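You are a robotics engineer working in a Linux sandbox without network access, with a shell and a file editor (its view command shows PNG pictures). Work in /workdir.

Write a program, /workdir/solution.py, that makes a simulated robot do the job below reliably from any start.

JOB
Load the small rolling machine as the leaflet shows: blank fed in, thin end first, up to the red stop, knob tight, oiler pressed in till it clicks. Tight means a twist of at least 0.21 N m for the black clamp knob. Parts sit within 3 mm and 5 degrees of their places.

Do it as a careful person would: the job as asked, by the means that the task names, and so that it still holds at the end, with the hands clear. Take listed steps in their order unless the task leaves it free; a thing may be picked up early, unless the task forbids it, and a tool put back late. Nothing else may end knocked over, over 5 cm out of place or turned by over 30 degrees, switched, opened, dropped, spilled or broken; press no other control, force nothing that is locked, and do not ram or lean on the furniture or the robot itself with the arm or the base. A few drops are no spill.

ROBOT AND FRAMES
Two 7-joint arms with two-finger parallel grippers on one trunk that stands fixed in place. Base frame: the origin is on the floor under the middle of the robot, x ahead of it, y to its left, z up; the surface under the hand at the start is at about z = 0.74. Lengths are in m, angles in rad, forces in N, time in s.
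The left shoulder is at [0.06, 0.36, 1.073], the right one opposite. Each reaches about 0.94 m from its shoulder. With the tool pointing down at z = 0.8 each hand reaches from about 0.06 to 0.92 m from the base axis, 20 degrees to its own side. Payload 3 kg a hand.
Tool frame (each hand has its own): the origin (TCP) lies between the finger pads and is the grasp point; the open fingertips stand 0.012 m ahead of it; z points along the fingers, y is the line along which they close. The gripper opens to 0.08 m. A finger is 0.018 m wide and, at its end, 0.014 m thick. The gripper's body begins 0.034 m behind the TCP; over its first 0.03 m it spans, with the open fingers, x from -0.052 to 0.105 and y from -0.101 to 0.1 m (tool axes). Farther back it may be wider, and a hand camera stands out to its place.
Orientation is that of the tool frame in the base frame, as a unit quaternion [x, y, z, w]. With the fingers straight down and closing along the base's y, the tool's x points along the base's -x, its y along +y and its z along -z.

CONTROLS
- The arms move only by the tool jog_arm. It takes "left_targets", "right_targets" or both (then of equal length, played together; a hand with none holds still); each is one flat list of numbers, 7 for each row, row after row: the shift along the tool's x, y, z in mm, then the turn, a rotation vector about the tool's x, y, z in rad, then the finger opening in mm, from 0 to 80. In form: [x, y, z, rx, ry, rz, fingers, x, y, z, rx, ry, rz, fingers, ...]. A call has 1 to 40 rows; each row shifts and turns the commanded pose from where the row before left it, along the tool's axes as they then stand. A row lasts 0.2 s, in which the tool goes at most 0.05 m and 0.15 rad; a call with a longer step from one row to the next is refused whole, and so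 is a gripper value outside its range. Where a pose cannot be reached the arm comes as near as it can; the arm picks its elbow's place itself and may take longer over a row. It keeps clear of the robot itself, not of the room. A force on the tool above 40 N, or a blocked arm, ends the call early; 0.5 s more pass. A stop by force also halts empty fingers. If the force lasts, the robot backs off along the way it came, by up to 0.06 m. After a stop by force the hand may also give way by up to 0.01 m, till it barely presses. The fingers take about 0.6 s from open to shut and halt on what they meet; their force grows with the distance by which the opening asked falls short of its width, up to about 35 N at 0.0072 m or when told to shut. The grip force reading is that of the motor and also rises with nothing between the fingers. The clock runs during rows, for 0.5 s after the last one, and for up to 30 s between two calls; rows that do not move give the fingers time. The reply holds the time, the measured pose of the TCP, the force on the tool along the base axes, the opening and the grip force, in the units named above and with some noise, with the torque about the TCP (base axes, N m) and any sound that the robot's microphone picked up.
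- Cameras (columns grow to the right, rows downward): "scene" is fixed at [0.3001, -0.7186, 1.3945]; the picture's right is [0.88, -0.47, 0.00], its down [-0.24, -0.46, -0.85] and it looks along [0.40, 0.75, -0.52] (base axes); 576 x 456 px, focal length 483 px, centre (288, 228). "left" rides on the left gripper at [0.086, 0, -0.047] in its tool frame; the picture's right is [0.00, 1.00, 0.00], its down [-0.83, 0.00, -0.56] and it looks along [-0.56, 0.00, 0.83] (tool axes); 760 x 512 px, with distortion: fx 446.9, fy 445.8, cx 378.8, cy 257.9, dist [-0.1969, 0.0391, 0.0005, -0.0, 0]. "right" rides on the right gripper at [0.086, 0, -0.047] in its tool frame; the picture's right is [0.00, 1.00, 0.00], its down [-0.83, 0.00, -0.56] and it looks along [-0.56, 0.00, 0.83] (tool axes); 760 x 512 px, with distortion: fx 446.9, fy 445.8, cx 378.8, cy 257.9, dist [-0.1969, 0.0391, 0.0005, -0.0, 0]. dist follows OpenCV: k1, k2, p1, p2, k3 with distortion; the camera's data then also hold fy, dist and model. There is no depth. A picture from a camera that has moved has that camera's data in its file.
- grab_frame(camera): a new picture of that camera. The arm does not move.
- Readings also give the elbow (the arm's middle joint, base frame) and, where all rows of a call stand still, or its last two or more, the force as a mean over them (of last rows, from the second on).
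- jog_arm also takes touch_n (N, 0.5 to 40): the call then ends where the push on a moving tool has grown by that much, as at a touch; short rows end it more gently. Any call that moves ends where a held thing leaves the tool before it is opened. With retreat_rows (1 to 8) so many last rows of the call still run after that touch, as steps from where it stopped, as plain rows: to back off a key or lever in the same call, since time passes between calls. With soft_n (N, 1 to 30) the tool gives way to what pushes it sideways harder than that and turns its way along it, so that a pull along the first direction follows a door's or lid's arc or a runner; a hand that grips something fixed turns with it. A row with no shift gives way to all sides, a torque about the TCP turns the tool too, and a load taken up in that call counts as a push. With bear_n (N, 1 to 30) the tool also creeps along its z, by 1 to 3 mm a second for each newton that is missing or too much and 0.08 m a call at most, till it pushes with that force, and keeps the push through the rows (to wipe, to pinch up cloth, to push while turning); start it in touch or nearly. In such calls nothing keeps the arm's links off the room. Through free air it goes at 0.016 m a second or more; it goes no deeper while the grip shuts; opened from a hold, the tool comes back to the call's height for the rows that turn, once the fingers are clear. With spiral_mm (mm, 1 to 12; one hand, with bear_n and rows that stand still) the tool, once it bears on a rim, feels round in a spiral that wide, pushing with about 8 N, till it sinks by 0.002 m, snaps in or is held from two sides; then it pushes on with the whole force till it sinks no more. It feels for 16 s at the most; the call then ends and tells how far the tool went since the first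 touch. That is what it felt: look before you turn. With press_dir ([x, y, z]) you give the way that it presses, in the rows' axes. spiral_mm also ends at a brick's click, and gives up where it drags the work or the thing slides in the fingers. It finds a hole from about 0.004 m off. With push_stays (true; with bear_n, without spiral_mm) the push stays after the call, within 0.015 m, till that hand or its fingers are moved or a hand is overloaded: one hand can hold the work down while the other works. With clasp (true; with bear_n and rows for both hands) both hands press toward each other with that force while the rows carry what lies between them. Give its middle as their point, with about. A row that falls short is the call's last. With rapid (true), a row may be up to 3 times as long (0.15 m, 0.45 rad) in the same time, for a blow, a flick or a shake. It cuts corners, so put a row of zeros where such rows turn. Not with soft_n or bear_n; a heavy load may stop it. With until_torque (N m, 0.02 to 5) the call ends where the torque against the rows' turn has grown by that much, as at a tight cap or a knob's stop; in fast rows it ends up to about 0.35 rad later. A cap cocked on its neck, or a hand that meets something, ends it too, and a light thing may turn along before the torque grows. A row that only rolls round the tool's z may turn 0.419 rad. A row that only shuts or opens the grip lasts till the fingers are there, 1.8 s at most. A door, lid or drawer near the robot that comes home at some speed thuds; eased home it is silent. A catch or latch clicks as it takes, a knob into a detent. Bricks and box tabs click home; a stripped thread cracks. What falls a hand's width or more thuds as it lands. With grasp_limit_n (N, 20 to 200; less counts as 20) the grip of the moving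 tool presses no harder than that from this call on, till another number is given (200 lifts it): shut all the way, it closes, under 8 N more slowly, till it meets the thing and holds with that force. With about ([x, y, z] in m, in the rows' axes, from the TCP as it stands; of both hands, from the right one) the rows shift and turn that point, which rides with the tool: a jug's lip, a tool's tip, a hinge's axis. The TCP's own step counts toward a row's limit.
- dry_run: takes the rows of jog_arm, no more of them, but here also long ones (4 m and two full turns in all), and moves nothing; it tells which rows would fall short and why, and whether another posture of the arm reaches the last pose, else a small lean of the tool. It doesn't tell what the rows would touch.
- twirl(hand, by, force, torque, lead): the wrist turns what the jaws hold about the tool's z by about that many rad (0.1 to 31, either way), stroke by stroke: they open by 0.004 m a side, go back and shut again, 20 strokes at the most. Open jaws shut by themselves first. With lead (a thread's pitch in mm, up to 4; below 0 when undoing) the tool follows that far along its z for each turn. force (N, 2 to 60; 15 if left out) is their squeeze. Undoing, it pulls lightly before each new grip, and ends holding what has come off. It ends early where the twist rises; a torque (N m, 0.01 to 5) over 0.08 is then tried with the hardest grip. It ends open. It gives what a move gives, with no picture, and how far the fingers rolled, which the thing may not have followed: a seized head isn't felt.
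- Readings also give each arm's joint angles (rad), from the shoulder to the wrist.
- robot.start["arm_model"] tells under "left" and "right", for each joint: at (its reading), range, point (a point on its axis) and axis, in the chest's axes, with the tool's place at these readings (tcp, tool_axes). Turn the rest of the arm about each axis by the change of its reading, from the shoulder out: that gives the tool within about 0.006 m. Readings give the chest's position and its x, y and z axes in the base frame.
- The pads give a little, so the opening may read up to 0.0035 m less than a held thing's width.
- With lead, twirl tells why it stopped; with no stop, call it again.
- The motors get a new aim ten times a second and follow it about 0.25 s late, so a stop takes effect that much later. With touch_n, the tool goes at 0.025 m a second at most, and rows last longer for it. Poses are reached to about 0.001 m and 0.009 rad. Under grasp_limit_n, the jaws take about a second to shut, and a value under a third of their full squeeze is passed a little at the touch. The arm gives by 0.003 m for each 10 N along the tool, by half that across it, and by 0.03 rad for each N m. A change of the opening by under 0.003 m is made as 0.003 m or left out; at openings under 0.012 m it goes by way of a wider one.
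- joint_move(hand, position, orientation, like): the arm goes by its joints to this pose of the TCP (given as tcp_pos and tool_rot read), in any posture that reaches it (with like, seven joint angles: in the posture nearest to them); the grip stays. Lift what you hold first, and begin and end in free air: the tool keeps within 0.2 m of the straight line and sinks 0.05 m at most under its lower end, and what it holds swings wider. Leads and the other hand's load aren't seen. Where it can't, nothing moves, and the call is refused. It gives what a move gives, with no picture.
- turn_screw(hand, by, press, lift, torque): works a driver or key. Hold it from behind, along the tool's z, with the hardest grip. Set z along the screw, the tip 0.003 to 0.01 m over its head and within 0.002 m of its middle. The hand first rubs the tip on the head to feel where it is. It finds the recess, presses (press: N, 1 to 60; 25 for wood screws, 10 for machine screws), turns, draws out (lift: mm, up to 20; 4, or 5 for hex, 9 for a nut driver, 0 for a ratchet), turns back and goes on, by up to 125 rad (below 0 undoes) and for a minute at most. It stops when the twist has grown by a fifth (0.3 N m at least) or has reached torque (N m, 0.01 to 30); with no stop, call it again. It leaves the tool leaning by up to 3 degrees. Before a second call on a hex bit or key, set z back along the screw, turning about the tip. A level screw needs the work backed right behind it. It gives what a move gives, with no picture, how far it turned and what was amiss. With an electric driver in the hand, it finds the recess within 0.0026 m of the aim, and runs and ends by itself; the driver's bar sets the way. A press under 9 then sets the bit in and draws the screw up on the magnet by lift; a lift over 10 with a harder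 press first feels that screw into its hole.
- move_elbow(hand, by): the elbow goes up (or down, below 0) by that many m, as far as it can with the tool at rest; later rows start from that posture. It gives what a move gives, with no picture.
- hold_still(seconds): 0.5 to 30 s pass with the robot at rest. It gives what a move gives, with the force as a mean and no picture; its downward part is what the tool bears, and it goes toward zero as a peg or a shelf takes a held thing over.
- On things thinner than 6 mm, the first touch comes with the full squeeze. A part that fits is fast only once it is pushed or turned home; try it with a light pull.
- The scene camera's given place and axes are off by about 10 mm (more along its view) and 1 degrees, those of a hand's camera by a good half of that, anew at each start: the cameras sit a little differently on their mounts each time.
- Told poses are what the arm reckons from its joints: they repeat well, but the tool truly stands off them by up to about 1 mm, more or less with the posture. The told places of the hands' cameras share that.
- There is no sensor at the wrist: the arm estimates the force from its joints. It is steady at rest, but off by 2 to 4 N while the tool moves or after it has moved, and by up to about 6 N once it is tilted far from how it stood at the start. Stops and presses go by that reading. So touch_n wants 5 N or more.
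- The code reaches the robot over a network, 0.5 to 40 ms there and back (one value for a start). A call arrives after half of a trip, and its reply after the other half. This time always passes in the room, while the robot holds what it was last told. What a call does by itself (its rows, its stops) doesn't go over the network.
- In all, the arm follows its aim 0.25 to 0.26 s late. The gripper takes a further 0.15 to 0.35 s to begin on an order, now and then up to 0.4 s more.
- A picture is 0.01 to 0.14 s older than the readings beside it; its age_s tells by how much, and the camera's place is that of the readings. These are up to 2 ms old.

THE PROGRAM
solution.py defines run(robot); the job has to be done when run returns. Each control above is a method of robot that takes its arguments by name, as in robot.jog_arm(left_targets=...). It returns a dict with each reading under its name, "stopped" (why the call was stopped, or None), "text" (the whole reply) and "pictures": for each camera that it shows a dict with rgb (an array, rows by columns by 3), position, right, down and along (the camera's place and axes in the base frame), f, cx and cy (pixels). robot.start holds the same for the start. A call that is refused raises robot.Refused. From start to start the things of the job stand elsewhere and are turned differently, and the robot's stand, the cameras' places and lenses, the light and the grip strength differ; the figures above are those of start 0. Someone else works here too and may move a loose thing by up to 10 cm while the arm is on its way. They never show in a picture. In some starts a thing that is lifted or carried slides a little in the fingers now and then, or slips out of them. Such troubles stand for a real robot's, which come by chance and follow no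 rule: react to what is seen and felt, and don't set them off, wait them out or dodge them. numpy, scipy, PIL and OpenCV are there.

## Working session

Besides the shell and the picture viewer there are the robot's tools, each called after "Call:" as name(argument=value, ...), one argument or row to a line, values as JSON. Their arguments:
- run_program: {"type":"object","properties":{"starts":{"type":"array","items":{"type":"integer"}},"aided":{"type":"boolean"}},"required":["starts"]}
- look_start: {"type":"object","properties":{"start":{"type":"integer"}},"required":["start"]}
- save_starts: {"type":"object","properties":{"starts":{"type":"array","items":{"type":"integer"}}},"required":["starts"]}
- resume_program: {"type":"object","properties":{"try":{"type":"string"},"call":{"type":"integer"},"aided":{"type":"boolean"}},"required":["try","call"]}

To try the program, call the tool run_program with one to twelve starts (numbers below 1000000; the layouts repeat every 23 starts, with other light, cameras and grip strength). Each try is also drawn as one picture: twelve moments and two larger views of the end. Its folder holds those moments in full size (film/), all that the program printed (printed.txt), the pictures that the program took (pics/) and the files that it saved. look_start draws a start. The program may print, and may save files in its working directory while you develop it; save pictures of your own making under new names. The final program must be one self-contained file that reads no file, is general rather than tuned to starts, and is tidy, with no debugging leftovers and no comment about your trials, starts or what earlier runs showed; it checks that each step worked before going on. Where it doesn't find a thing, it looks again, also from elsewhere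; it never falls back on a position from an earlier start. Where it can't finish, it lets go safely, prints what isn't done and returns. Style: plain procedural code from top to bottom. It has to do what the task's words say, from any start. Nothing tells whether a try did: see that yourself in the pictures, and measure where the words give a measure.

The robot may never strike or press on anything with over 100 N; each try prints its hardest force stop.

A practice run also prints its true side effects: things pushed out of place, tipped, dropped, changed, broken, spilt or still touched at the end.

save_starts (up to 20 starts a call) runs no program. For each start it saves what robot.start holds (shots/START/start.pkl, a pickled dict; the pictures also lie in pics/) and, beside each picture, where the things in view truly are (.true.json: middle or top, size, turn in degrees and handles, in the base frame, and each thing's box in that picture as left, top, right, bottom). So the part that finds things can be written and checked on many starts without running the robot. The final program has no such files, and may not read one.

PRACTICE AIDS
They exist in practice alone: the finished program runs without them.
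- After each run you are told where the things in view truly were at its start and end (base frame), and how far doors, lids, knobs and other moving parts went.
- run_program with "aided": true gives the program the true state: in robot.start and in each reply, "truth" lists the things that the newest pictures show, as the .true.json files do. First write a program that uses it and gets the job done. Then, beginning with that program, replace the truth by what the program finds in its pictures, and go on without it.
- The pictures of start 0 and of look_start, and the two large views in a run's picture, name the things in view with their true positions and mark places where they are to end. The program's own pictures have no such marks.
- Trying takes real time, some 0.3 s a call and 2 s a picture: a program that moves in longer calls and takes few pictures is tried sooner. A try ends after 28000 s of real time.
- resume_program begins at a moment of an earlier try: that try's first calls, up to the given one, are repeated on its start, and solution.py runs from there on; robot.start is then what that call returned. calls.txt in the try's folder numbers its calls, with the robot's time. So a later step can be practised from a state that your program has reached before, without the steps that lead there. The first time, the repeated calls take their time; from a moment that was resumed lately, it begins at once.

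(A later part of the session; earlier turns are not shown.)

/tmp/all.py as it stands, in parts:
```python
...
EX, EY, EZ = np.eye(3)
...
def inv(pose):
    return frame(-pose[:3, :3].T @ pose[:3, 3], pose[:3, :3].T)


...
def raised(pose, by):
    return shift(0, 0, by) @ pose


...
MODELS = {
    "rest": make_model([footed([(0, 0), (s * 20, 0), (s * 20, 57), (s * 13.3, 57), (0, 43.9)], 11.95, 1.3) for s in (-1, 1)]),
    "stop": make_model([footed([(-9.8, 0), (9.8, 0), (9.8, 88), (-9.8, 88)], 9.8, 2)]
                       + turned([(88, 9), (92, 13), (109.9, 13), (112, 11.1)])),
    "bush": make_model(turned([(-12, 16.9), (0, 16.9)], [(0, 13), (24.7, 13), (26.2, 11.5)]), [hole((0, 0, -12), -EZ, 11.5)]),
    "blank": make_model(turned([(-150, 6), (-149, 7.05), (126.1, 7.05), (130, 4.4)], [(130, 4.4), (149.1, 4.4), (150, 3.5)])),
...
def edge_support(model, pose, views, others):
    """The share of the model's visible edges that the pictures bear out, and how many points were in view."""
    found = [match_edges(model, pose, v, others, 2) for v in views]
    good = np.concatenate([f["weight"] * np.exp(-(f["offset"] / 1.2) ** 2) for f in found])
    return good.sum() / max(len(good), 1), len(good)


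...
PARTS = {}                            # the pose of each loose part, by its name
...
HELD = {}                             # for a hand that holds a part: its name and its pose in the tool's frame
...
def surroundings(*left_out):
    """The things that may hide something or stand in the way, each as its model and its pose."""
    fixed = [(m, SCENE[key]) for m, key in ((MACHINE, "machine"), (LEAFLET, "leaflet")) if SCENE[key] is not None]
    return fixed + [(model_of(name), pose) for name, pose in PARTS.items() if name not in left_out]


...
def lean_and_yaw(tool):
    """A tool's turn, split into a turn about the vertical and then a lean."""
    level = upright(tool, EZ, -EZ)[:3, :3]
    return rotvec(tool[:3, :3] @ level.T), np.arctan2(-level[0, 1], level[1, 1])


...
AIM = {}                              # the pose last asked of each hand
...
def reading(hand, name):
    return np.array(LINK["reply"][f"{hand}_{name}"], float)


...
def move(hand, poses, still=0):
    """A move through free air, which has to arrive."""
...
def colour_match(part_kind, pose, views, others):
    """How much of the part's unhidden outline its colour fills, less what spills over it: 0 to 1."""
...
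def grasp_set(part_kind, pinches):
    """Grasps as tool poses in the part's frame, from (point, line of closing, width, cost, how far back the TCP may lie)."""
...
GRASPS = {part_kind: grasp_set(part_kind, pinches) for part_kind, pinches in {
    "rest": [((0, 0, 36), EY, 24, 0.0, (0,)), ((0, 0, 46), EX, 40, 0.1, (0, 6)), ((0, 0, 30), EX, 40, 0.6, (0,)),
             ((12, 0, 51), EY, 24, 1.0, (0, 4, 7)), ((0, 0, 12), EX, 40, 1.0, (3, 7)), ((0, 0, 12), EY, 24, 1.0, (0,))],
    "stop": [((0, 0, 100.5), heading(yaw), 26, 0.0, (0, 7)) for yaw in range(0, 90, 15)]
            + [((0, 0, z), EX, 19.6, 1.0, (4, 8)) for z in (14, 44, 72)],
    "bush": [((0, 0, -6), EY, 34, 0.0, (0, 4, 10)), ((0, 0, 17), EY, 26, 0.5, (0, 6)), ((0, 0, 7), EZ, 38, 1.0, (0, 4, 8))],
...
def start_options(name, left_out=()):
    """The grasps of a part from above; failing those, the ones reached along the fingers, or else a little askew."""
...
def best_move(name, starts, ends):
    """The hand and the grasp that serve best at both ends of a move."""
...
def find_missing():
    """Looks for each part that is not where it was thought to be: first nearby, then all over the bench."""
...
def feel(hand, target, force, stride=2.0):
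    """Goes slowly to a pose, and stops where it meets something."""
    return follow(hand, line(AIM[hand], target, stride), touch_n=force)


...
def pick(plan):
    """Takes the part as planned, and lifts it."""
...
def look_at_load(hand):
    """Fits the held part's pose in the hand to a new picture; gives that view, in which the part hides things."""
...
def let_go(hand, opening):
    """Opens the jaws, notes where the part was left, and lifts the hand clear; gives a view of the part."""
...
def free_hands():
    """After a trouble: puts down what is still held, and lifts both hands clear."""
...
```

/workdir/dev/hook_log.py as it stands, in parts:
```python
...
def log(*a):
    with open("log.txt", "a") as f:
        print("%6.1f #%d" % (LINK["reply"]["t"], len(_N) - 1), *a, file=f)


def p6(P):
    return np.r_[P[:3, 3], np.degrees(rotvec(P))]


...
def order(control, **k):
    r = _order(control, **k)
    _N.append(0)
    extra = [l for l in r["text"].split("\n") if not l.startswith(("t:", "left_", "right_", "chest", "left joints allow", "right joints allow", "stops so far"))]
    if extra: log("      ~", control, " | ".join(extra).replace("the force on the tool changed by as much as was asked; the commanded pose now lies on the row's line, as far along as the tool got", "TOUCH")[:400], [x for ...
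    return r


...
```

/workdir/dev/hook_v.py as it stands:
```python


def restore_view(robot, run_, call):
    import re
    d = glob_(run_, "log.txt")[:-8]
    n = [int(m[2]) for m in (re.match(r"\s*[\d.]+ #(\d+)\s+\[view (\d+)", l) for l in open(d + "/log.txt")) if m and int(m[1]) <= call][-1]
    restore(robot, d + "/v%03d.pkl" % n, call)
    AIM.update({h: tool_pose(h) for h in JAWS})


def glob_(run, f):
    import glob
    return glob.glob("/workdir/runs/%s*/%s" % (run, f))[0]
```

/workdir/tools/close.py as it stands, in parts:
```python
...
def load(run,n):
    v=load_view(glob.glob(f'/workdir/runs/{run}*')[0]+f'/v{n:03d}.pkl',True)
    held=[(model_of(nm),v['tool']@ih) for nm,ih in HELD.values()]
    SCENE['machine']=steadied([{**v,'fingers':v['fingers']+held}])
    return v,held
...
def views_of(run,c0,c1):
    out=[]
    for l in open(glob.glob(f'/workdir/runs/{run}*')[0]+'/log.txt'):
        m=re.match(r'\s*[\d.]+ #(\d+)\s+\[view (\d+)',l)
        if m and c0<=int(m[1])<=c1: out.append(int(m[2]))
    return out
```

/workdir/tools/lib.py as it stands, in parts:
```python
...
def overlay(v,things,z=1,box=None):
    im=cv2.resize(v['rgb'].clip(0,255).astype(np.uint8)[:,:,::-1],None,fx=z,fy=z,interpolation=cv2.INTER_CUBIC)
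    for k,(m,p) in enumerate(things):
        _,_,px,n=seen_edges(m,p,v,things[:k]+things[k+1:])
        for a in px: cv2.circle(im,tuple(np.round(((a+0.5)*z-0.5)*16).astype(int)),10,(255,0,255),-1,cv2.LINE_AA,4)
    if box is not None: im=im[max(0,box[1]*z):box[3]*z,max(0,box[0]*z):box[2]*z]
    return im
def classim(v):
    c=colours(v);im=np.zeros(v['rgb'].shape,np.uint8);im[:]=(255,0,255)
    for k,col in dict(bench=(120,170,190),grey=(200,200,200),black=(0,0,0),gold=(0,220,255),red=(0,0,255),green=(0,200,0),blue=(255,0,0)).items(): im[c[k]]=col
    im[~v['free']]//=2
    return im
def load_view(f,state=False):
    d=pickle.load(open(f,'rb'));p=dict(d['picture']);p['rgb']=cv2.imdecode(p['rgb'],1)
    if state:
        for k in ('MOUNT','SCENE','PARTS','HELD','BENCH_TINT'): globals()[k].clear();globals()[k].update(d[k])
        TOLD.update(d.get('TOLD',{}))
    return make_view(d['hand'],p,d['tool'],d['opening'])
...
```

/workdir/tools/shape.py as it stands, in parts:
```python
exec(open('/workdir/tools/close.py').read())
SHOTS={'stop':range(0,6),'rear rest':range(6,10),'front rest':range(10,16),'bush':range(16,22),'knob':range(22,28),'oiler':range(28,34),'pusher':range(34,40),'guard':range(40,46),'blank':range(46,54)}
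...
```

View /tmp/o.png

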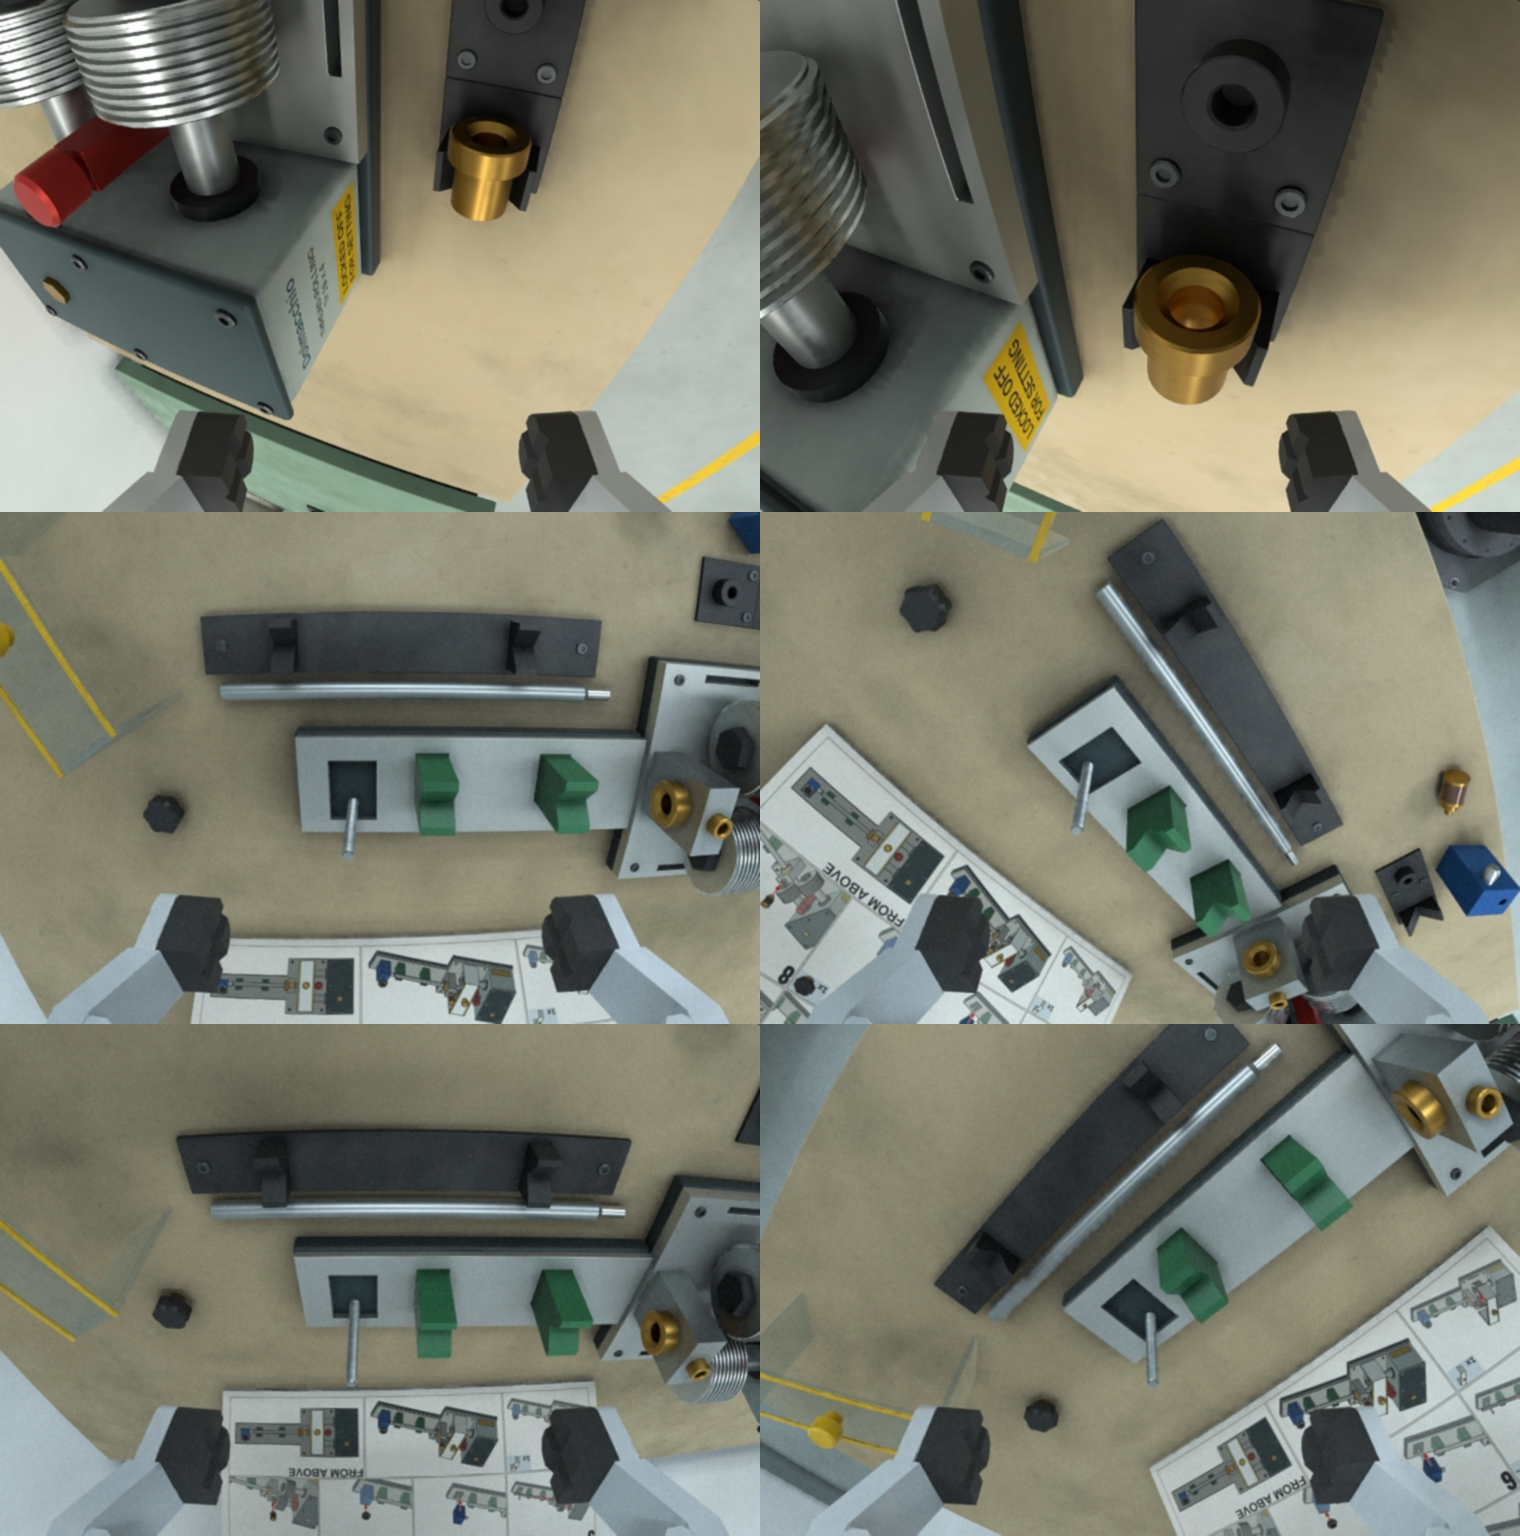

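```bash
cd /workdir && for d in runs/0[234]*; do g=$(grep -h " grip " $d/log.txt 2>/dev/null | awk '{print $6}' | head -3 | tr '\n' ' '); [ -n "$g" ] && echo "$d $g"; done; grep "=====" runs/042_start53/log.txt; cat dev/hook_b.py; cat tools/test_find.py; cat tools/ed.py tools/build.sh
```

```text
runs/020_start6 -0.5 24.17] -0.3 
runs/021_start6 21.07] 20.07] 19.57] 
runs/022_start6 -0.2 16.77] -0.4 
runs/023_start6 38.3 38.7 39.0 
runs/024_start6 39.4 39.1 
runs/025_start12 25.8 
runs/025_start14 24.5 24.7 25.5 
runs/025_start17 23.6 22.7 24.0 
runs/025_start4 36.8 37.1 37.2 
runs/027_start12 25.8 26.0 26.3 
runs/027_start14 24.8 25.2 25.1 
runs/027_start17 22.5 22.5 23.1 
runs/027_start4 37.0 36.6 36.9 
runs/028_start17 22.7 22.9 23.0 
runs/030_start24 41.0 41.2 41.3 
runs/030_start25 40.8 
runs/030_start33 22.2 22.2 21.6 
runs/030_start41 30.1 29.8 29.9 
runs/042_start47 38.4 37.4 37.7 
runs/042_start53 43.9 44.1 43.7 
runs/042_start60 37.6 38.5 37.9 
runs/042_start61 39.7 40.4 40.3 
  39.0 #22 ===== front rest call 22
 102.9 #48 ===== finish front rest call 48
 102.9 #48 ===== rear rest call 48
 139.6 #74 ===== finish rear rest call 74
 139.6 #74 ===== stop call 74
 176.6 #97 ===== finish stop call 97
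 176.6 #97 ===== bush call 97
 231.2 #124 ===== finish bush call 124
 255.7 #135 ===== blank call 135
 324.1 #178 ===== finish blank call 178
 347.9 #189 ===== pusher call 189
 388.1 #219 ===== finish pusher call 219
 388.1 #219 ===== knob call 219
 439.2 #245 ===== finish knob call 245
 628.8 #319 ===== tight call 319
 630.8 #320 ===== oiler call 320
 671.2 #344 ===== finish oiler call 344
 671.2 #344 ===== guard call 344
 714.5 #369 ===== finish guard call 369


def run(robot):
    restore(robot, glob_("030_start33", "s476.pkl"), 476)
    hand = "right"
    for tq in (0.21, 0.25, 0.3):
        r = robot.twirl(hand=hand, by=0.5, force=60, torque=tq)
        print([l for l in r["text"].split("\n") if not l.startswith(("t:", "left_", "right_", "chest"))])
    LINK["reply"] = r
    AIM[hand] = tool_pose(hand); JAWS[hand] = 48.0
    rise(hand)
    park(hand)
    print(p6(tool_pose(hand)))
    unwind(hand)
    print(p6(tool_pose(hand)), reading(hand, "joint angles"), robot.start["right_joint angles"])
exec(open('/workdir/tools/lib.py').read())
for s in map(int,sys.argv[1:]):
    vs=calibrated(s);T=true_parts(s);t=time.time()
    L=SCENE['leaflet']=find_leaflet(vs)
    if 0:print('==',s,'leaflet',carry(L,(95,0,0))[:2].round(),p6(L)[5].round()-90,'%.2f'%edge_support(LEAFLET,L,vs,surroundings()[:1])[0],'%.1fs'%(time.time()-t))
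    line_=str(s);t0=time.time()
    for k in ('pusher','stop','rest','guard','blank','bush','oiler','knob'):
        t=time.time();G=search(k,vs,surroundings());F=[(f['merit'],f['pose']) for f in G];o=''
        for (m,P),g in zip(F[:3 if k=='rest' else 2],G):
            d,a=min((perr(k,P,B) for n,B in T.items() if kind(n)==k),key=lambda e:np.linalg.norm(e[0]))
            o+=' %.2f/%.0f'%(m,g['evidence'])+('(%.1f|%.0f)'%(np.linalg.norm(d),a) if np.linalg.norm(d)<30 else 'x'+(str(P[:3,3].round()) if m>.35 else ''))
        line_+=' '+k[:3]+o
        for n,(m,P) in zip(['front rest','rear rest'] if k=='rest' else [k],F): PARTS[n]=P
    print(line_,'%.0fs'%(time.time()-t0));mont([overlay(v,surroundings()[1:]) for v in vs],f'view/d{s}.png',4,0.62)
def sub(f,a,b,n=1):
    s=open(f).read();assert s.count(a)>=1,(f,a);open(f,'w').write(s.replace(a,b) if n==0 else s.replace(a,b,n))
G='src/10_geom.py';M='src/20_models.py';V='src/30_see.py';R='src/40_room.py';O='src/50_move.py';F='src/60_find.py';P='src/70_plan.py';A='src/80_act.py';S='src/85_steps.py';J='src/90_job.py'
#!/bin/bash
# usage: build.sh [dev hook files...]  -> solution.py
cd /workdir; cat src/*.py "$@" > solution.py; python -c "import ast;ast.parse(open('solution.py').read())" && wc -l solution.py
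```

```bash
cd /workdir && grep "=====" runs/030_start33/log.txt | head -20; tools/lg 030_start33 "===== blank" 200 | head -20; tools/lg 027_start17 "===== blank" 200 | head -20
```

```text
  41.2 #22 ===== front rest call 22
 109.3 #50 ===== finish front rest call 50
 109.3 #50 ===== rear rest call 50
 144.5 #61 ===== rear rest call 61
 207.3 #95 ===== finish rear rest call 95
 207.3 #95 ===== stop call 95
 211.9 #96 ===== stop call 96
 217.9 #99 ===== stop call 99
 223.1 #102 ===== stop call 102
 256.5 #105 ===== stop call 105
 300.1 #131 ===== finish stop call 131
 300.1 #131 ===== bush call 131
 350.9 #159 ===== finish bush call 159
 367.5 #169 ===== blank call 169
 449.6 #212 ===== finish blank call 212
 472.8 #223 ===== pusher call 223
 593.9 #307 ===== pusher call 307
 672.4 #353 ===== finish pusher call 353
 672.4 #353 ===== knob call 353
 758.0 #389 ===== knob call 389
 367.5 #169 ===== blank call 169
 367.5 #169 plan blank via guard guard None direct inf detour 15.9
 380.7 #172 again guard 0.64 [819.87 -188.16 739.94 -0.02 -0.02 167.11] [0.9 0.06]
 384.3 #175 down None [-0.49 0.29 -0.68 -0.04 -0.43 0.02] [0.5 -1.7 0.6]
 386.1 #176 grip 23.400000000000002 24 22.2 [0.5 -1.7 0.4]
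 387.7 #178 in hand guard 0.54 0.55 [-0.52 -0.07 -0.22 -0.08 -0.03 -0.13] [-0.44 -0.05 -0.27 -0.09 -0.16 -0.07]
 391.2 #180 in hand guard 0.56 0.57 [0.5 0.62 0.17 -0.05 0. 0.01] [0.7 0.67 0.05 -0.02 -0.12 0.08]
 391.2 #180 machine [-0.11 0.38 -0.54] [-0.01 0. 0.04]
 391.2 #180 off [24.39 0.22]
 394.8 #184 in hand guard 0.55 0.56 [0.21 0.16 0.06 -0.03 -0.01 0.] [0.45 0.21 -0.1 0.02 -0.16 0.09]
 394.8 #184 machine [-0.03 0.57 -0.56] [-0.02 0. 0.04]
 394.8 #184 off [0.33 0.25]
 402.9 #190 again guard 0.63 [676.55 -321.86 740.05 0.2 0.07 29.79] [0.28 0.08]
 402.9 #190 plan blank via None blank right direct 6.0 detour inf
 425.3 #192 again blank 0.78 [684.03 -69.85 765.96 0.07 127.25 127.24] [1.11 0.03]
 425.3 #192 review pusher 0.81 [1.2 0.]
 425.3 #192 review oiler 0.43 [1.1 0.5]
 427.8 #194 again blank 0.91 [683.94 -70.09 766.11 0.12 127.23 127.22] [0.3 0.04]
 431.6 #197 down None [-0.29 -0.44 0.15 0.14 -0.08 0.15] [-0.1 -2. -1.5]
 433.1 #198 grip 13.4 14 22.3 [1.5 -3.1 0.]
```

```bash
cd /workdir && cat > dev/hook_b.py <<'EOF'


def run(robot):
    restore_view(robot, "030_start33", 190)
    hand = "right"
    for z in (56, -66, 100, 115):
        GRASPS["blank"] = grasp_set("blank", [((0, 0, z), EY, 14, 0, (0,))])
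        st = start_options("blank")
        plan = best_move("blank", st, st)
        print(z, plan["cost"])
        if np.isinf(plan["cost"]):
            continue
        was = PARTS["blank"]
        try:
            pick(plan)
            a = p6(HELD[hand][1] @ inv(plan["in_hand"]))
            order("hold_still", seconds=3)
            f = reading(hand, "force"), reading(hand, "torque")
            move(hand, [raised(AIM[hand], 40), AIM[hand]], still=1)
            look_at_load(hand)
            print(a, p6(HELD[hand][1] @ inv(plan["in_hand"])), f)
            feel(hand, was @ inv(plan["in_hand"]), 9)
            let_go(hand, 30)
            PARTS["blank"] = was
        except Trouble as e:
            print(e); free_hands(); find_missing()
EOF
tools/build.sh dev/hook_log.py dev/hook_v.py dev/hook_b.py
```

```text
2432 solution.py
```

Call:
resume_program(
  try="030_start33",
  call=190,
)

```text
start 33: the program crashed; ended at 422 s after 11 calls; force stops 0; side effects: short blank is still touched; picture: runs/043_start33/film.png
truly, at the start (base frame, m): green vee rest middle [0.556, 0.245, 0.769], turned 8.0 degrees; green vee rest middle [0.561, -0.155, 0.769], turned 173.0 degrees; red depth stop middle [0.637, 0.331, 0.796], turned -115.0 degrees; bronze guide bush middle [0.612, 0.074, 0.756], turned 80.0 degrees; short steel blank middle [0.685, -0.07, 0.766], turned -90.0 degrees; blue pusher block middle [0.625, -0.04, 0.774], turned 63.0 degrees; clear die guard middle [0.82, -0.189, 0.803], turned -103.0 degrees; black clamp knob middle [0.615, -0.207, 0.752], turned -88.0 degrees; brass drip oiler middle [0.729, -0.085, 0.752], turned 165.0 degrees
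truly, at the end (base frame, m): green vee rest middle [0.785, 0.048, 0.785], turned 90.0 degrees; green vee rest middle [0.785, -0.048, 0.785], turned -90.0 degrees; short steel blank middle [0.683, -0.067, 0.821], turned -93.0 degrees; blue pusher block middle [0.625, -0.04, 0.774], turned 63.0 degrees; clear die guard middle [0.678, -0.322, 0.803], turned -60.0 degrees; black clamp knob middle [0.615, -0.207, 0.752], turned -88.0 degrees; brass drip oiler middle [0.729, -0.085, 0.752], turned 165.0 degrees; leaflet middle [1.067, 0.025, 0.873], turned -87.0 degrees
56 19.220064705491012
Traceback (most recent call last):
  File "solution.py", line 2422, in run
    a = p6(HELD[hand][1] @ inv(plan["in_hand"]))
           ~~~~^^^^^^
KeyError: 'right'
```

```bash
cd /workdir && sed -i 's/^        was = PARTS\["blank"\]/        was, hand = PARTS["blank"], plan["hand"]/' dev/hook_b.py && tools/build.sh dev/hook_log.py dev/hook_v.py dev/hook_b.py
```

```text
2432 solution.py
```

Call:
resume_program(
  try="030_start33",
  call=190,
)

```text
start 33: the program ran to its end; ended at 534 s after 46 calls; force stops 0; side effects: none; picture: runs/044_start33/film.png
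truly, at the start (base frame, m): green vee rest middle [0.556, 0.245, 0.769], turned 8.0 degrees; green vee rest middle [0.561, -0.155, 0.769], turned 173.0 degrees; red depth stop middle [0.637, 0.331, 0.796], turned -115.0 degrees; bronze guide bush middle [0.612, 0.074, 0.756], turned 80.0 degrees; short steel blank middle [0.685, -0.07, 0.766], turned -90.0 degrees; blue pusher block middle [0.625, -0.04, 0.774], turned 63.0 degrees; clear die guard middle [0.82, -0.189, 0.803], turned -103.0 degrees; black clamp knob middle [0.615, -0.207, 0.752], turned -88.0 degrees; brass drip oiler middle [0.729, -0.085, 0.752], turned 165.0 degrees
truly, at the end (base frame, m): green vee rest middle [0.785, 0.053, 0.786], turned 90.0 degrees; green vee rest middle [0.785, -0.048, 0.785], turned -90.0 degrees; red depth stop middle [0.785, 0.238, 0.812], turned 0.0 degrees; bronze guide bush middle [0.785, 0.137, 0.81], turned -90.0 degrees; short steel blank middle [0.645, -0.047, 0.75], turned -101.0 degrees; blue pusher block middle [0.614, -0.036, 0.774], turned 79.0 degrees; clear die guard middle [0.678, -0.322, 0.803], turned -60.0 degrees; black clamp knob middle [0.599, -0.219, 0.752], turned -74.0 degrees; brass drip oiler middle [0.729, -0.085, 0.752], turned 165.0 degrees
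56 19.220064705491012
[ 2.05  1.6  -1.13 -0.02 17.82 -0.07] [ 2.05  1.6  -1.13 -0.02 17.82 -0.07] (array([-1.4,  0.6, -5.6]), array([ 0.08, -0.35,  0.01]))
the left hand cannot get there
-66 2.497201397465572
the blank is no longer where it was
100 inf
115 inf
```

```bash
cd /workdir && cat > dev/hook_b.py <<'EOF'


def run(robot):
    restore_view(robot, "030_start33", 190)
    for z in (-6, 20, -30, 32, -42, 40, 48):
        GRASPS["blank"] = grasp_set("blank", [((0, 0, z), EY, 14, 0, (0,))])
        st = start_options("blank")
        plan = best_move("blank", st, st)
        print(z, plan["cost"], plan["hand"], lean_and_yaw(plan["start"] @ inv(plan["in_hand"])))
        if np.isinf(plan["cost"]):
            continue
        was, hand = PARTS["blank"], plan["hand"]
        try:
            pick(plan)
            a = p6(HELD[hand][1] @ inv(plan["in_hand"]))
            order("hold_still", seconds=3)
            f = reading(hand, "force"), reading(hand, "torque")
            move(hand, [raised(AIM[hand], 20), AIM[hand]], still=1)
            look_at_load(hand)
            print(a, p6(HELD[hand][1] @ inv(plan["in_hand"])), f)
            feel(hand, was @ inv(plan["in_hand"]), 12)
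            let_go(hand, 30)
            PARTS["blank"] = was
        except Trouble as e:
            print(e); free_hands(); find_missing()
EOF
tools/build.sh dev/hook_log.py dev/hook_v.py dev/hook_b.py
```

```text
2431 solution.py
```

Call:
resume_program(
  try="030_start33",
  call=190,
)

```text
start 33: the program ran to its end; ended at 518 s after 51 calls; force stops 0; side effects: none; picture: runs/045_start33/film.png
truly, at the start (base frame, m): green vee rest middle [0.556, 0.245, 0.769], turned 8.0 degrees; green vee rest middle [0.561, -0.155, 0.769], turned 173.0 degrees; red depth stop middle [0.637, 0.331, 0.796], turned -115.0 degrees; bronze guide bush middle [0.612, 0.074, 0.756], turned 80.0 degrees; short steel blank middle [0.685, -0.07, 0.766], turned -90.0 degrees; blue pusher block middle [0.625, -0.04, 0.774], turned 63.0 degrees; clear die guard middle [0.82, -0.189, 0.803], turned -103.0 degrees; black clamp knob middle [0.615, -0.207, 0.752], turned -88.0 degrees; brass drip oiler middle [0.729, -0.085, 0.752], turned 165.0 degrees
truly, at the end (base frame, m): green vee rest middle [0.785, 0.048, 0.785], turned 90.0 degrees; green vee rest middle [0.785, -0.048, 0.785], turned -90.0 degrees; red depth stop middle [0.785, 0.238, 0.812], turned 0.0 degrees; bronze guide bush middle [0.785, 0.137, 0.81], turned -90.0 degrees; short steel blank middle [0.705, -0.072, 0.76], turned -104.0 degrees; blue pusher block middle [0.625, -0.04, 0.774], turned 63.0 degrees; clear die guard middle [0.678, -0.322, 0.803], turned -60.0 degrees; black clamp knob middle [0.615, -0.207, 0.752], turned -88.0 degrees; brass drip oiler middle [0.729, -0.085, 0.752], turned 165.0 degrees; leaflet middle [1.067, 0.025, 0.873], turned -87.0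 degrees
-6 9.310702876708762 right (array([ 0.35,  0.17, -0.  ]), np.float64(1.5383257164556277))
the blank is no longer where it was
20 inf left (array([0.79, 1.36, 0.  ]), np.float64(-2.095645221143852))
-30 5.5009162390537085 right (array([ 0.17, -0.  ,  0.  ]), np.float64(1.5695467128283518))
[-0.39  0.96  0.2  -0.    0.12 -0.01] [-0.41  0.98  0.17 -0.    0.11 -0.01] (array([ 1.7, -0.1, -3.5]), array([-0.1 ,  0.25, -0.11]))
32 inf left (array([0.79, 1.36, 0.  ]), np.float64(-2.095645221143852))
-42 3.956949801101943 right (array([ 0.18, -0.17, -0.  ]), np.float64(1.5848549969672168))
[-0.66 -0.    0.63 -0.   -0.13  0.  ] [-0.66 -0.    0.63 -0.   -0.13  0.  ] (array([ 0.2, -0.5, -2.6]), array([-0.06,  0.19, -0.19]))
40 inf left (array([0.79, 1.36, 0.  ]), np.float64(-2.095645221143852))
48 inf left (array([0.79, 1.36, 0.  ]), np.float64(-2.095645221143852))
```

```bash
cd /workdir && tools/lg 045_start33 "" 200 | head -12; grep "=====" runs/028_start17/log.txt | head -20;  grep "=====" runs/027_start17/log.txt | head -20; grep "=====" runs/027_start14/log.txt | head -20;  grep "=====" runs/027_start12/log.txt | head -20
```

```text
 406.4 #192 again blank 0.68 [684.35 -69.91 765.96 0.11 127.23 127.22] [0.8 0.01]
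 406.4 #192 review pusher 0.84 [1. 0.]
 406.4 #192 review oiler 0.48 [0.8 0.1]
 408.8 #194 again blank 0.17 [684.28 -70.83 766.52 0.13 127.22 127.22] [1.07 0.02]
 425.1 #203 review pusher 0.73 [0.3 0.1]
 425.1 #203 review oiler 0.40 [0.5 0.]
 425.1 #203 review knob 0.63 [0.2 0.7]
 425.1 #203 find blank 0.69 643 [685.05 -69.97 766.25 0.08 127.24 127.24]
 458.3 #205 again blank 0.77 [684.2 -69.16 766.31 0.12 127.23 127.23] [1.18 0.04]
 458.3 #205 review pusher 0.84 [1.3 0.]
 458.3 #205 review oiler 0.47 [0.7 0.5]
 460.9 #207 again blank 0.86 [684.17 -69.52 766.59 0.08 127.24 127.24] [0.45 0.04]
 164.6 #84 ===== stop call 84
 308.9 #138 ===== stop call 138
 344.3 #151 ===== stop call 151
 423.6 #189 ===== stop call 189
 519.7 #240 ===== finish stop call 240
 519.7 #240 ===== bush call 240
 573.1 #266 ===== finish bush call 266
 590.2 #276 ===== blank call 276
 625.5 #297 ===== finish blank call 297
 648.5 #308 ===== pusher call 308
 694.6 #343 ===== pusher call 343
 704.0 #346 ===== pusher call 346
 753.0 #377 ===== pusher call 377
 803.5 #407 ===== pusher call 407
 854.4 #437 ===== pusher call 437
 904.7 #467 ===== pusher call 467
 955.5 #497 ===== pusher call 497
1006.5 #527 ===== pusher call 527
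1057.0 #557 ===== pusher call 557
  37.0 #22 ===== front rest call 22
 106.4 #49 ===== finish front rest call 49
 106.4 #49 ===== rear rest call 49
 145.5 #75 ===== finish rear rest call 75
 145.5 #75 ===== stop call 75
 164.6 #84 ===== stop call 84
 177.3 #92 ===== stop call 92
 196.8 #100 ===== stop call 100
 216.2 #108 ===== stop call 108
 235.9 #116 ===== stop call 116
 255.3 #124 ===== stop call 124
 274.1 #132 ===== stop call 132
 292.2 #140 ===== stop call 140
 310.4 #148 ===== stop call 148
  36.6 #22 ===== front rest call 22
 103.1 #47 ===== finish front rest call 47
 103.1 #47 ===== rear rest call 47
 199.5 #94 ===== finish rear rest call 94
 199.5 #94 ===== stop call 94
 223.3 #106 ===== stop call 106
 273.8 #136 ===== stop call 136
 324.4 #166 ===== stop call 166
 375.9 #196 ===== stop call 196
 427.3 #226 ===== stop call 226
 478.4 #256 ===== stop call 256
 530.1 #286 ===== stop call 286
 582.2 #316 ===== stop call 316
 633.3 #346 ===== stop call 346
  36.5 #22 ===== front rest call 22
 103.7 #47 ===== finish front rest call 47
 103.7 #47 ===== rear rest call 47
 228.8 #115 ===== finish rear rest call 115
 228.8 #115 ===== stop call 115
 264.9 #138 ===== finish stop call 138
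 264.9 #138 ===== bush call 138
 325.1 #169 ===== finish bush call 169
 342.3 #179 ===== blank call 179
 379.5 #201 ===== finish blank call 201
 402.4 #212 ===== pusher call 212
 441.7 #239 ===== finish pusher call 239
 441.7 #239 ===== knob call 239
 489.7 #264 ===== finish knob call 264
 698.4 #348 ===== tight call 348
 700.4 #349 ===== oiler call 349
 742.9 #372 ===== finish oiler call 372
 765.8 #383 ===== guard call 383
 840.3 #435 ===== finish guard call 435
```

```bash
cd /workdir && sed -i 's/restore_view(robot, "030_start33", 190)/restore(robot, glob_("027_start12", "s179.pkl"), 179)/; s/for z in (-6, 20, -30, 32, -42, 40, 48):/for z in (20, 32, 40, -54, 48):/' dev/hook_b.py && tools/build.sh dev/hook_log.py dev/hook_v.py dev/hook_b.py; cat > /tmp/a.py <<'EOF'
exec(open('/workdir/tools/close.py').read())
ims=[]
for run,c0,c1 in (('045_start33',193,194),('042_start61',233,234)):
  ns=views_of(run,c0,c1);print(ns)
  for n in ns[:4]:
    v=load_view(glob.glob(f'runs/{run}*')[0]+f'/v{n:03d}.pkl',True)
    P=PARTS['blank']
    print(edge_support(MODELS['blank'],P,[v],surroundings('blank')),colour_match('blank',P,[v],surroundings('blank')))
    l=np.log(v['rgb']+6);t=cv2.cvtColor(((l[...,0]-l[...,2])*250+100).clip(0,255).astype(np.uint8),cv2.COLOR_GRAY2BGR)
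    ims.append(np.hstack([overlay(v,[(MODELS['blank'],P)]),classim(v),t]))
cv2.imwrite('/tmp/o.png',cv2.resize(np.vstack(ims),None,fx=0.8,fy=0.8))
EOF
python /tmp/a.py
```

```text
2431 solution.py
[1]
(np.float64(0.6947491998341134), 228) 0.05685623401966309
[68]
(np.float64(0.08307167257801736), 204) 0.5254351357623579
```

View /tmp/o.png

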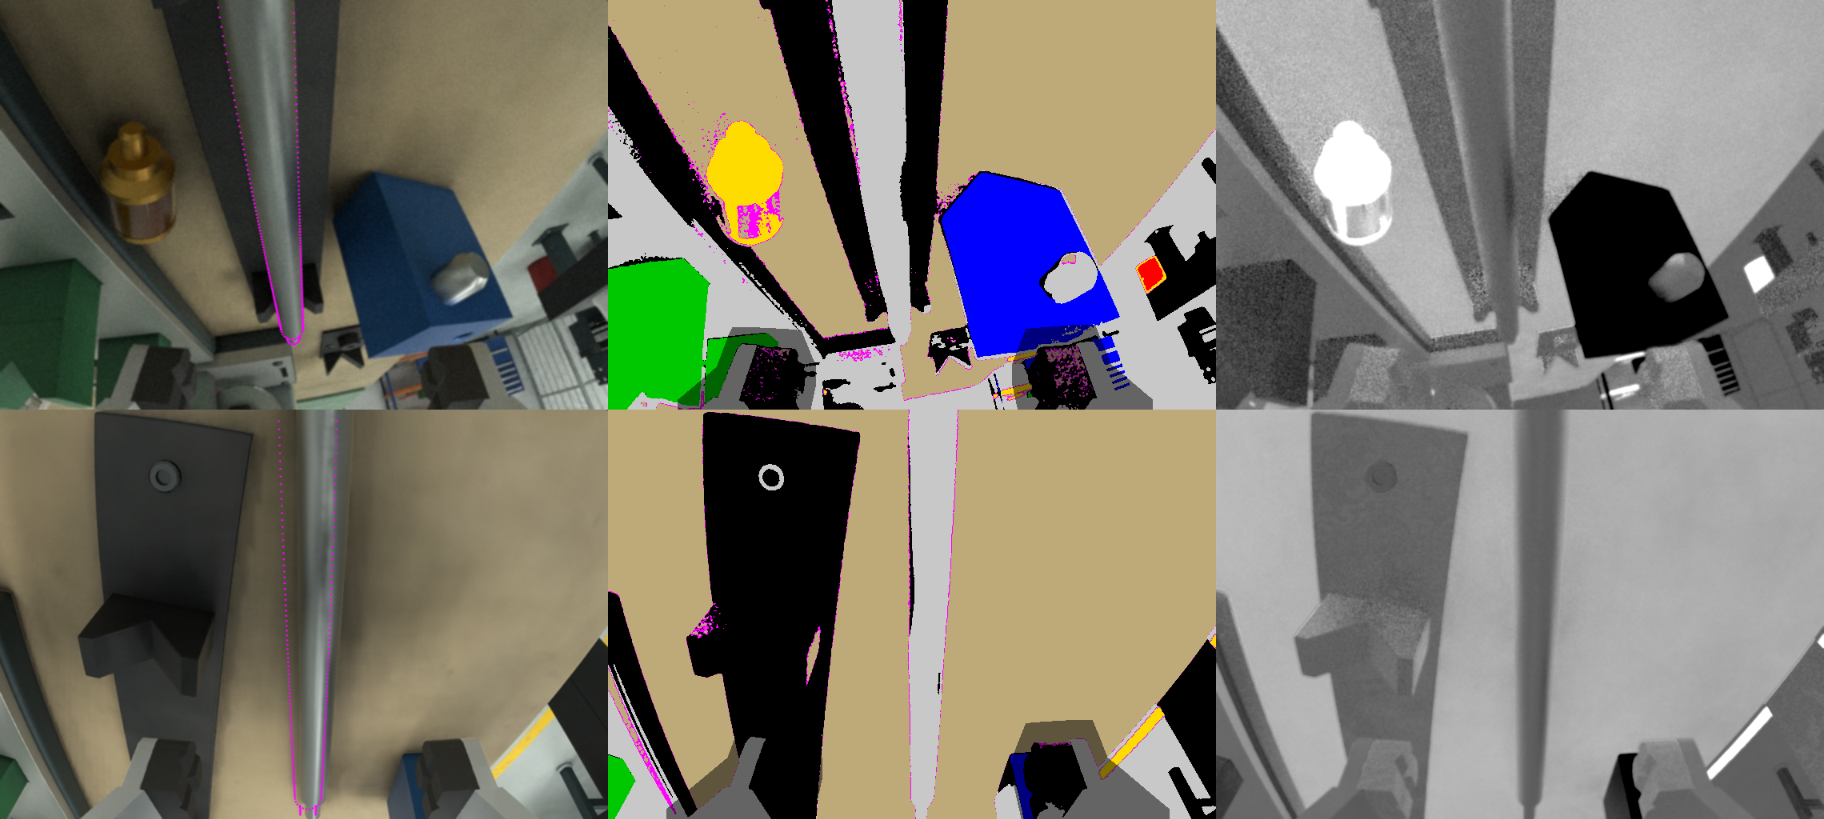

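Call:
resume_program(
  try="027_start12",
  call=179,
)

```text
start 12: the program crashed; ended at 386 s after 20 calls; force stops 0; side effects: none; picture: runs/046_start12/film.png
truly, at the start (base frame, m): green vee rest middle [0.564, 0.23, 0.769], turned 64.0 degrees; green vee rest middle [0.912, -0.121, 0.769], turned -132.0 degrees; red depth stop middle [0.633, 0.34, 0.796], turned -70.0 degrees; bronze guide bush middle [0.594, 0.069, 0.756], turned -21.0 degrees; short steel blank middle [0.685, -0.07, 0.766], turned -90.0 degrees; blue pusher block middle [0.586, -0.068, 0.774], turned 82.0 degrees; clear die guard middle [0.848, -0.295, 0.803], turned -12.0 degrees; black clamp knob middle [0.624, -0.001, 0.752], turned 74.0 degrees; brass drip oiler middle [0.575, 0.147, 0.752], turned -26.0 degrees
truly, at the end (base frame, m): green vee rest middle [0.785, 0.048, 0.785], turned 90.0 degrees; green vee rest middle [0.785, -0.047, 0.785], turned -90.0 degrees; red depth stop middle [0.785, 0.239, 0.812], turned 0.0 degrees; bronze guide bush middle [0.785, 0.137, 0.81], turned -90.0 degrees; short steel blank middle [0.596, -0.136, 0.795], turned -84.0 degrees; blue pusher block middle [0.586, -0.068, 0.774], turned 82.0 degrees; clear die guard middle [0.622, -0.307, 0.803], turned 120.0 degrees; black clamp knob middle [0.624, -0.001, 0.752], turned 74.0 degrees; brass drip oiler middle [0.575, 0.147, 0.752], turned -26.0 degrees
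20 inf left (array([0.78, 1.36, 0.  ]), np.float64(-2.0931051526714364))
32 8.105600900943358 right (array([-0.53, -0.16, -0.  ]), np.float64(1.5251942844828499))
[ 1.38 -0.92  0.29  0.   -5.81 -0.02] [ 1.36 -0.95  0.32 -0.01 -5.81  0.01] (array([ 1.5, -3.2, -4.1]), array([ 0.49,  0.2 , -0.24]))
the right hand cannot get there
Traceback (most recent call last):
  File "solution.py", line 2428, in run
    let_go(hand, 30)
    ~~~~~~^^^^^^^^^^
  File "solution.py", line 1750, in let_go
    move(hand, line(AIM[hand], raised(AIM[hand], 25), 7), still=1)
    ~~~~^^^^^^^^^^^^^^^^^^^^^^^^^^^^^^^^^^^^^^^^^^^^^^^^^^^^^^^^^^
  File "solution.py", line 830, in move
    raise OutOfReach(f"the {hand} hand cannot get there")
<run_path>.OutOfReach: the right hand cannot get there

During handling of the above exception, another exception occurred:

Traceback (most recent call last):
  File "solution.py", line 2431, in run
    print(e); free_hands(); find_missing()
              ~~~~~~~~~~^^
  File "solution.py", line 2254, in free_hands
    rise(hand)
    ~~~~^^^^^^
  File "solution.py", line 1568, in rise
    move(hand, line(start, raised(start, 14), 7) + line(raised(start, 14), hover(hand, start), 30), still=1)
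    ~~~~^^^^^^^^^^^^^^^^^^^^^^^^^^^^^^^^^^^^^^^^^^^^^^^^^^^^^^^^^^^^^^^^^^^^^^^^^^^^^^^^^^^^^^^^^^^^^^^^^^^^
  File "solution.py", line 830, in move
    raise OutOfReach(f"the {hand} hand cannot get there")
<run_path>.OutOfReach: the right hand cannot get there
```

```bash
cd /workdir && tools/lg 046_start12 "" 200 | head -20; sed -i 's/was, hand = PARTS\["blank"\], plan\["hand"\]/was, hand = plan["start"], plan["hand"]/; s/for z in (20, 32, 40, -54, 48):/for z in (-42, 24, 32, -54, 40, 48):/' dev/hook_b.py && tools/build.sh dev/hook_log.py dev/hook_v.py dev/hook_b.py
```

```text
 351.8 #182 again blank 0.84 [685.37 -69.12 765.6 0.18 -127.2 -127.2] [0.51 0.09]
 351.8 #182 review pusher 0.88 [1.4 0.1]
 354.3 #184 again blank 0.85 [685.68 -69.38 765.92 0.17 -127.2 -127.2] [0.51 0.01]
 358.0 #187 down None [0.14 -0.39 -0.4 -0.17 -0.04 0.12] [1.1 -2.8 -0.9]
 359.4 #188 grip 13.700000000000001 14 26.2 [-1.9 -2.6 -0.9]
 361.8 #190 in hand blank 0.54 0.81 [-0.43 -0.87 0.69 0.13 -0.01 -0.4] [1.56 -0.92 -0.1 0. -5.86 -0.02]
 367.0 #193 in hand blank 0.82 0.80 [-0.02 -0.03 0.03 -0.01 -0. 0.03] [0.76 -0.07 -0.99 -0.03 -1.36 0.07]
2431 solution.py
```

Call:
resume_program(
  try="027_start12",
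  call=179,
)

```text
start 12: the program ran to its end; ended at 517 s after 88 calls; force stops 0; side effects: none; picture: runs/047_start12/film.png
truly, at the start (base frame, m): green vee rest middle [0.564, 0.23, 0.769], turned 64.0 degrees; green vee rest middle [0.912, -0.121, 0.769], turned -132.0 degrees; red depth stop middle [0.633, 0.34, 0.796], turned -70.0 degrees; bronze guide bush middle [0.594, 0.069, 0.756], turned -21.0 degrees; short steel blank middle [0.685, -0.07, 0.766], turned -90.0 degrees; blue pusher block middle [0.586, -0.068, 0.774], turned 82.0 degrees; clear die guard middle [0.848, -0.295, 0.803], turned -12.0 degrees; black clamp knob middle [0.624, -0.001, 0.752], turned 74.0 degrees; brass drip oiler middle [0.575, 0.147, 0.752], turned -26.0 degrees
truly, at the end (base frame, m): green vee rest middle [0.785, 0.048, 0.785], turned 90.0 degrees; green vee rest middle [0.785, -0.047, 0.785], turned -90.0 degrees; bronze guide bush middle [0.785, 0.137, 0.81], turned -90.0 degrees; short steel blank middle [0.685, -0.075, 0.766], turned -90.0 degrees; blue pusher block middle [0.586, -0.068, 0.774], turned 82.0 degrees; clear die guard middle [0.622, -0.307, 0.803], turned 120.0 degrees; black clamp knob middle [0.624, -0.001, 0.752], turned 74.0 degrees; brass drip oiler middle [0.575, 0.147, 0.752], turned -26.0 degrees; leaflet middle [1.059, 0.011, 0.873], turned -87.0 degrees
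-42 6.742387609729366 right (array([ 0.18,  0.17, -0.  ]), np.float64(1.5567652553246467))
[-5.42 -0.35 -2.46  0.01 15.41  0.13] [-5.4  -0.29 -2.42  0.02 15.4   0.18] (array([ 1.4, -2.2, -4.6]), array([ 0.13,  0.13, -0.06]))
24 inf left (array([ 0.78,  1.36, -0.  ]), np.float64(-2.0931051526714364))
32 8.105600900943358 right (array([-0.53, -0.16, -0.  ]), np.float64(1.5251942844828499))
[-0.94 -1.05  0.41  0.05  0.09 -0.14] [-0.97 -1.07  0.46  0.04  0.09 -0.12] (array([ 2.5, -1.1, -5. ]), array([ 0.23,  0.23, -0.28]))
-54 6.053101059242782 right (array([ 0.,  0., -0.]), np.float64(1.572072064162393))
[-3.09 -1.11  0.03  0.    3.44 -0.09] [-3.14 -1.26 -1.15  0.01  3.46  0.25] (array([ 1.4, -1.6, -4. ]), array([-0.04,  0.13, -0.08]))
40 7.242760345300164 left (array([-0.35, -0.17, -0.  ]), np.float64(-1.600372756860094))
the blank lies otherwise than it seemed
48 6.3359717975679715 right (array([-0.53, -0.16, -0.  ]), np.float64(1.5239987215664197))
[-1.2  -1.05  0.46  0.02 -6.44 -0.04] [-1.23 -1.1   0.5  -0.   -6.44  0.01] (array([ 0.8, -3.3, -5.2]), array([ 0.33,  0.14, -0.01]))
```

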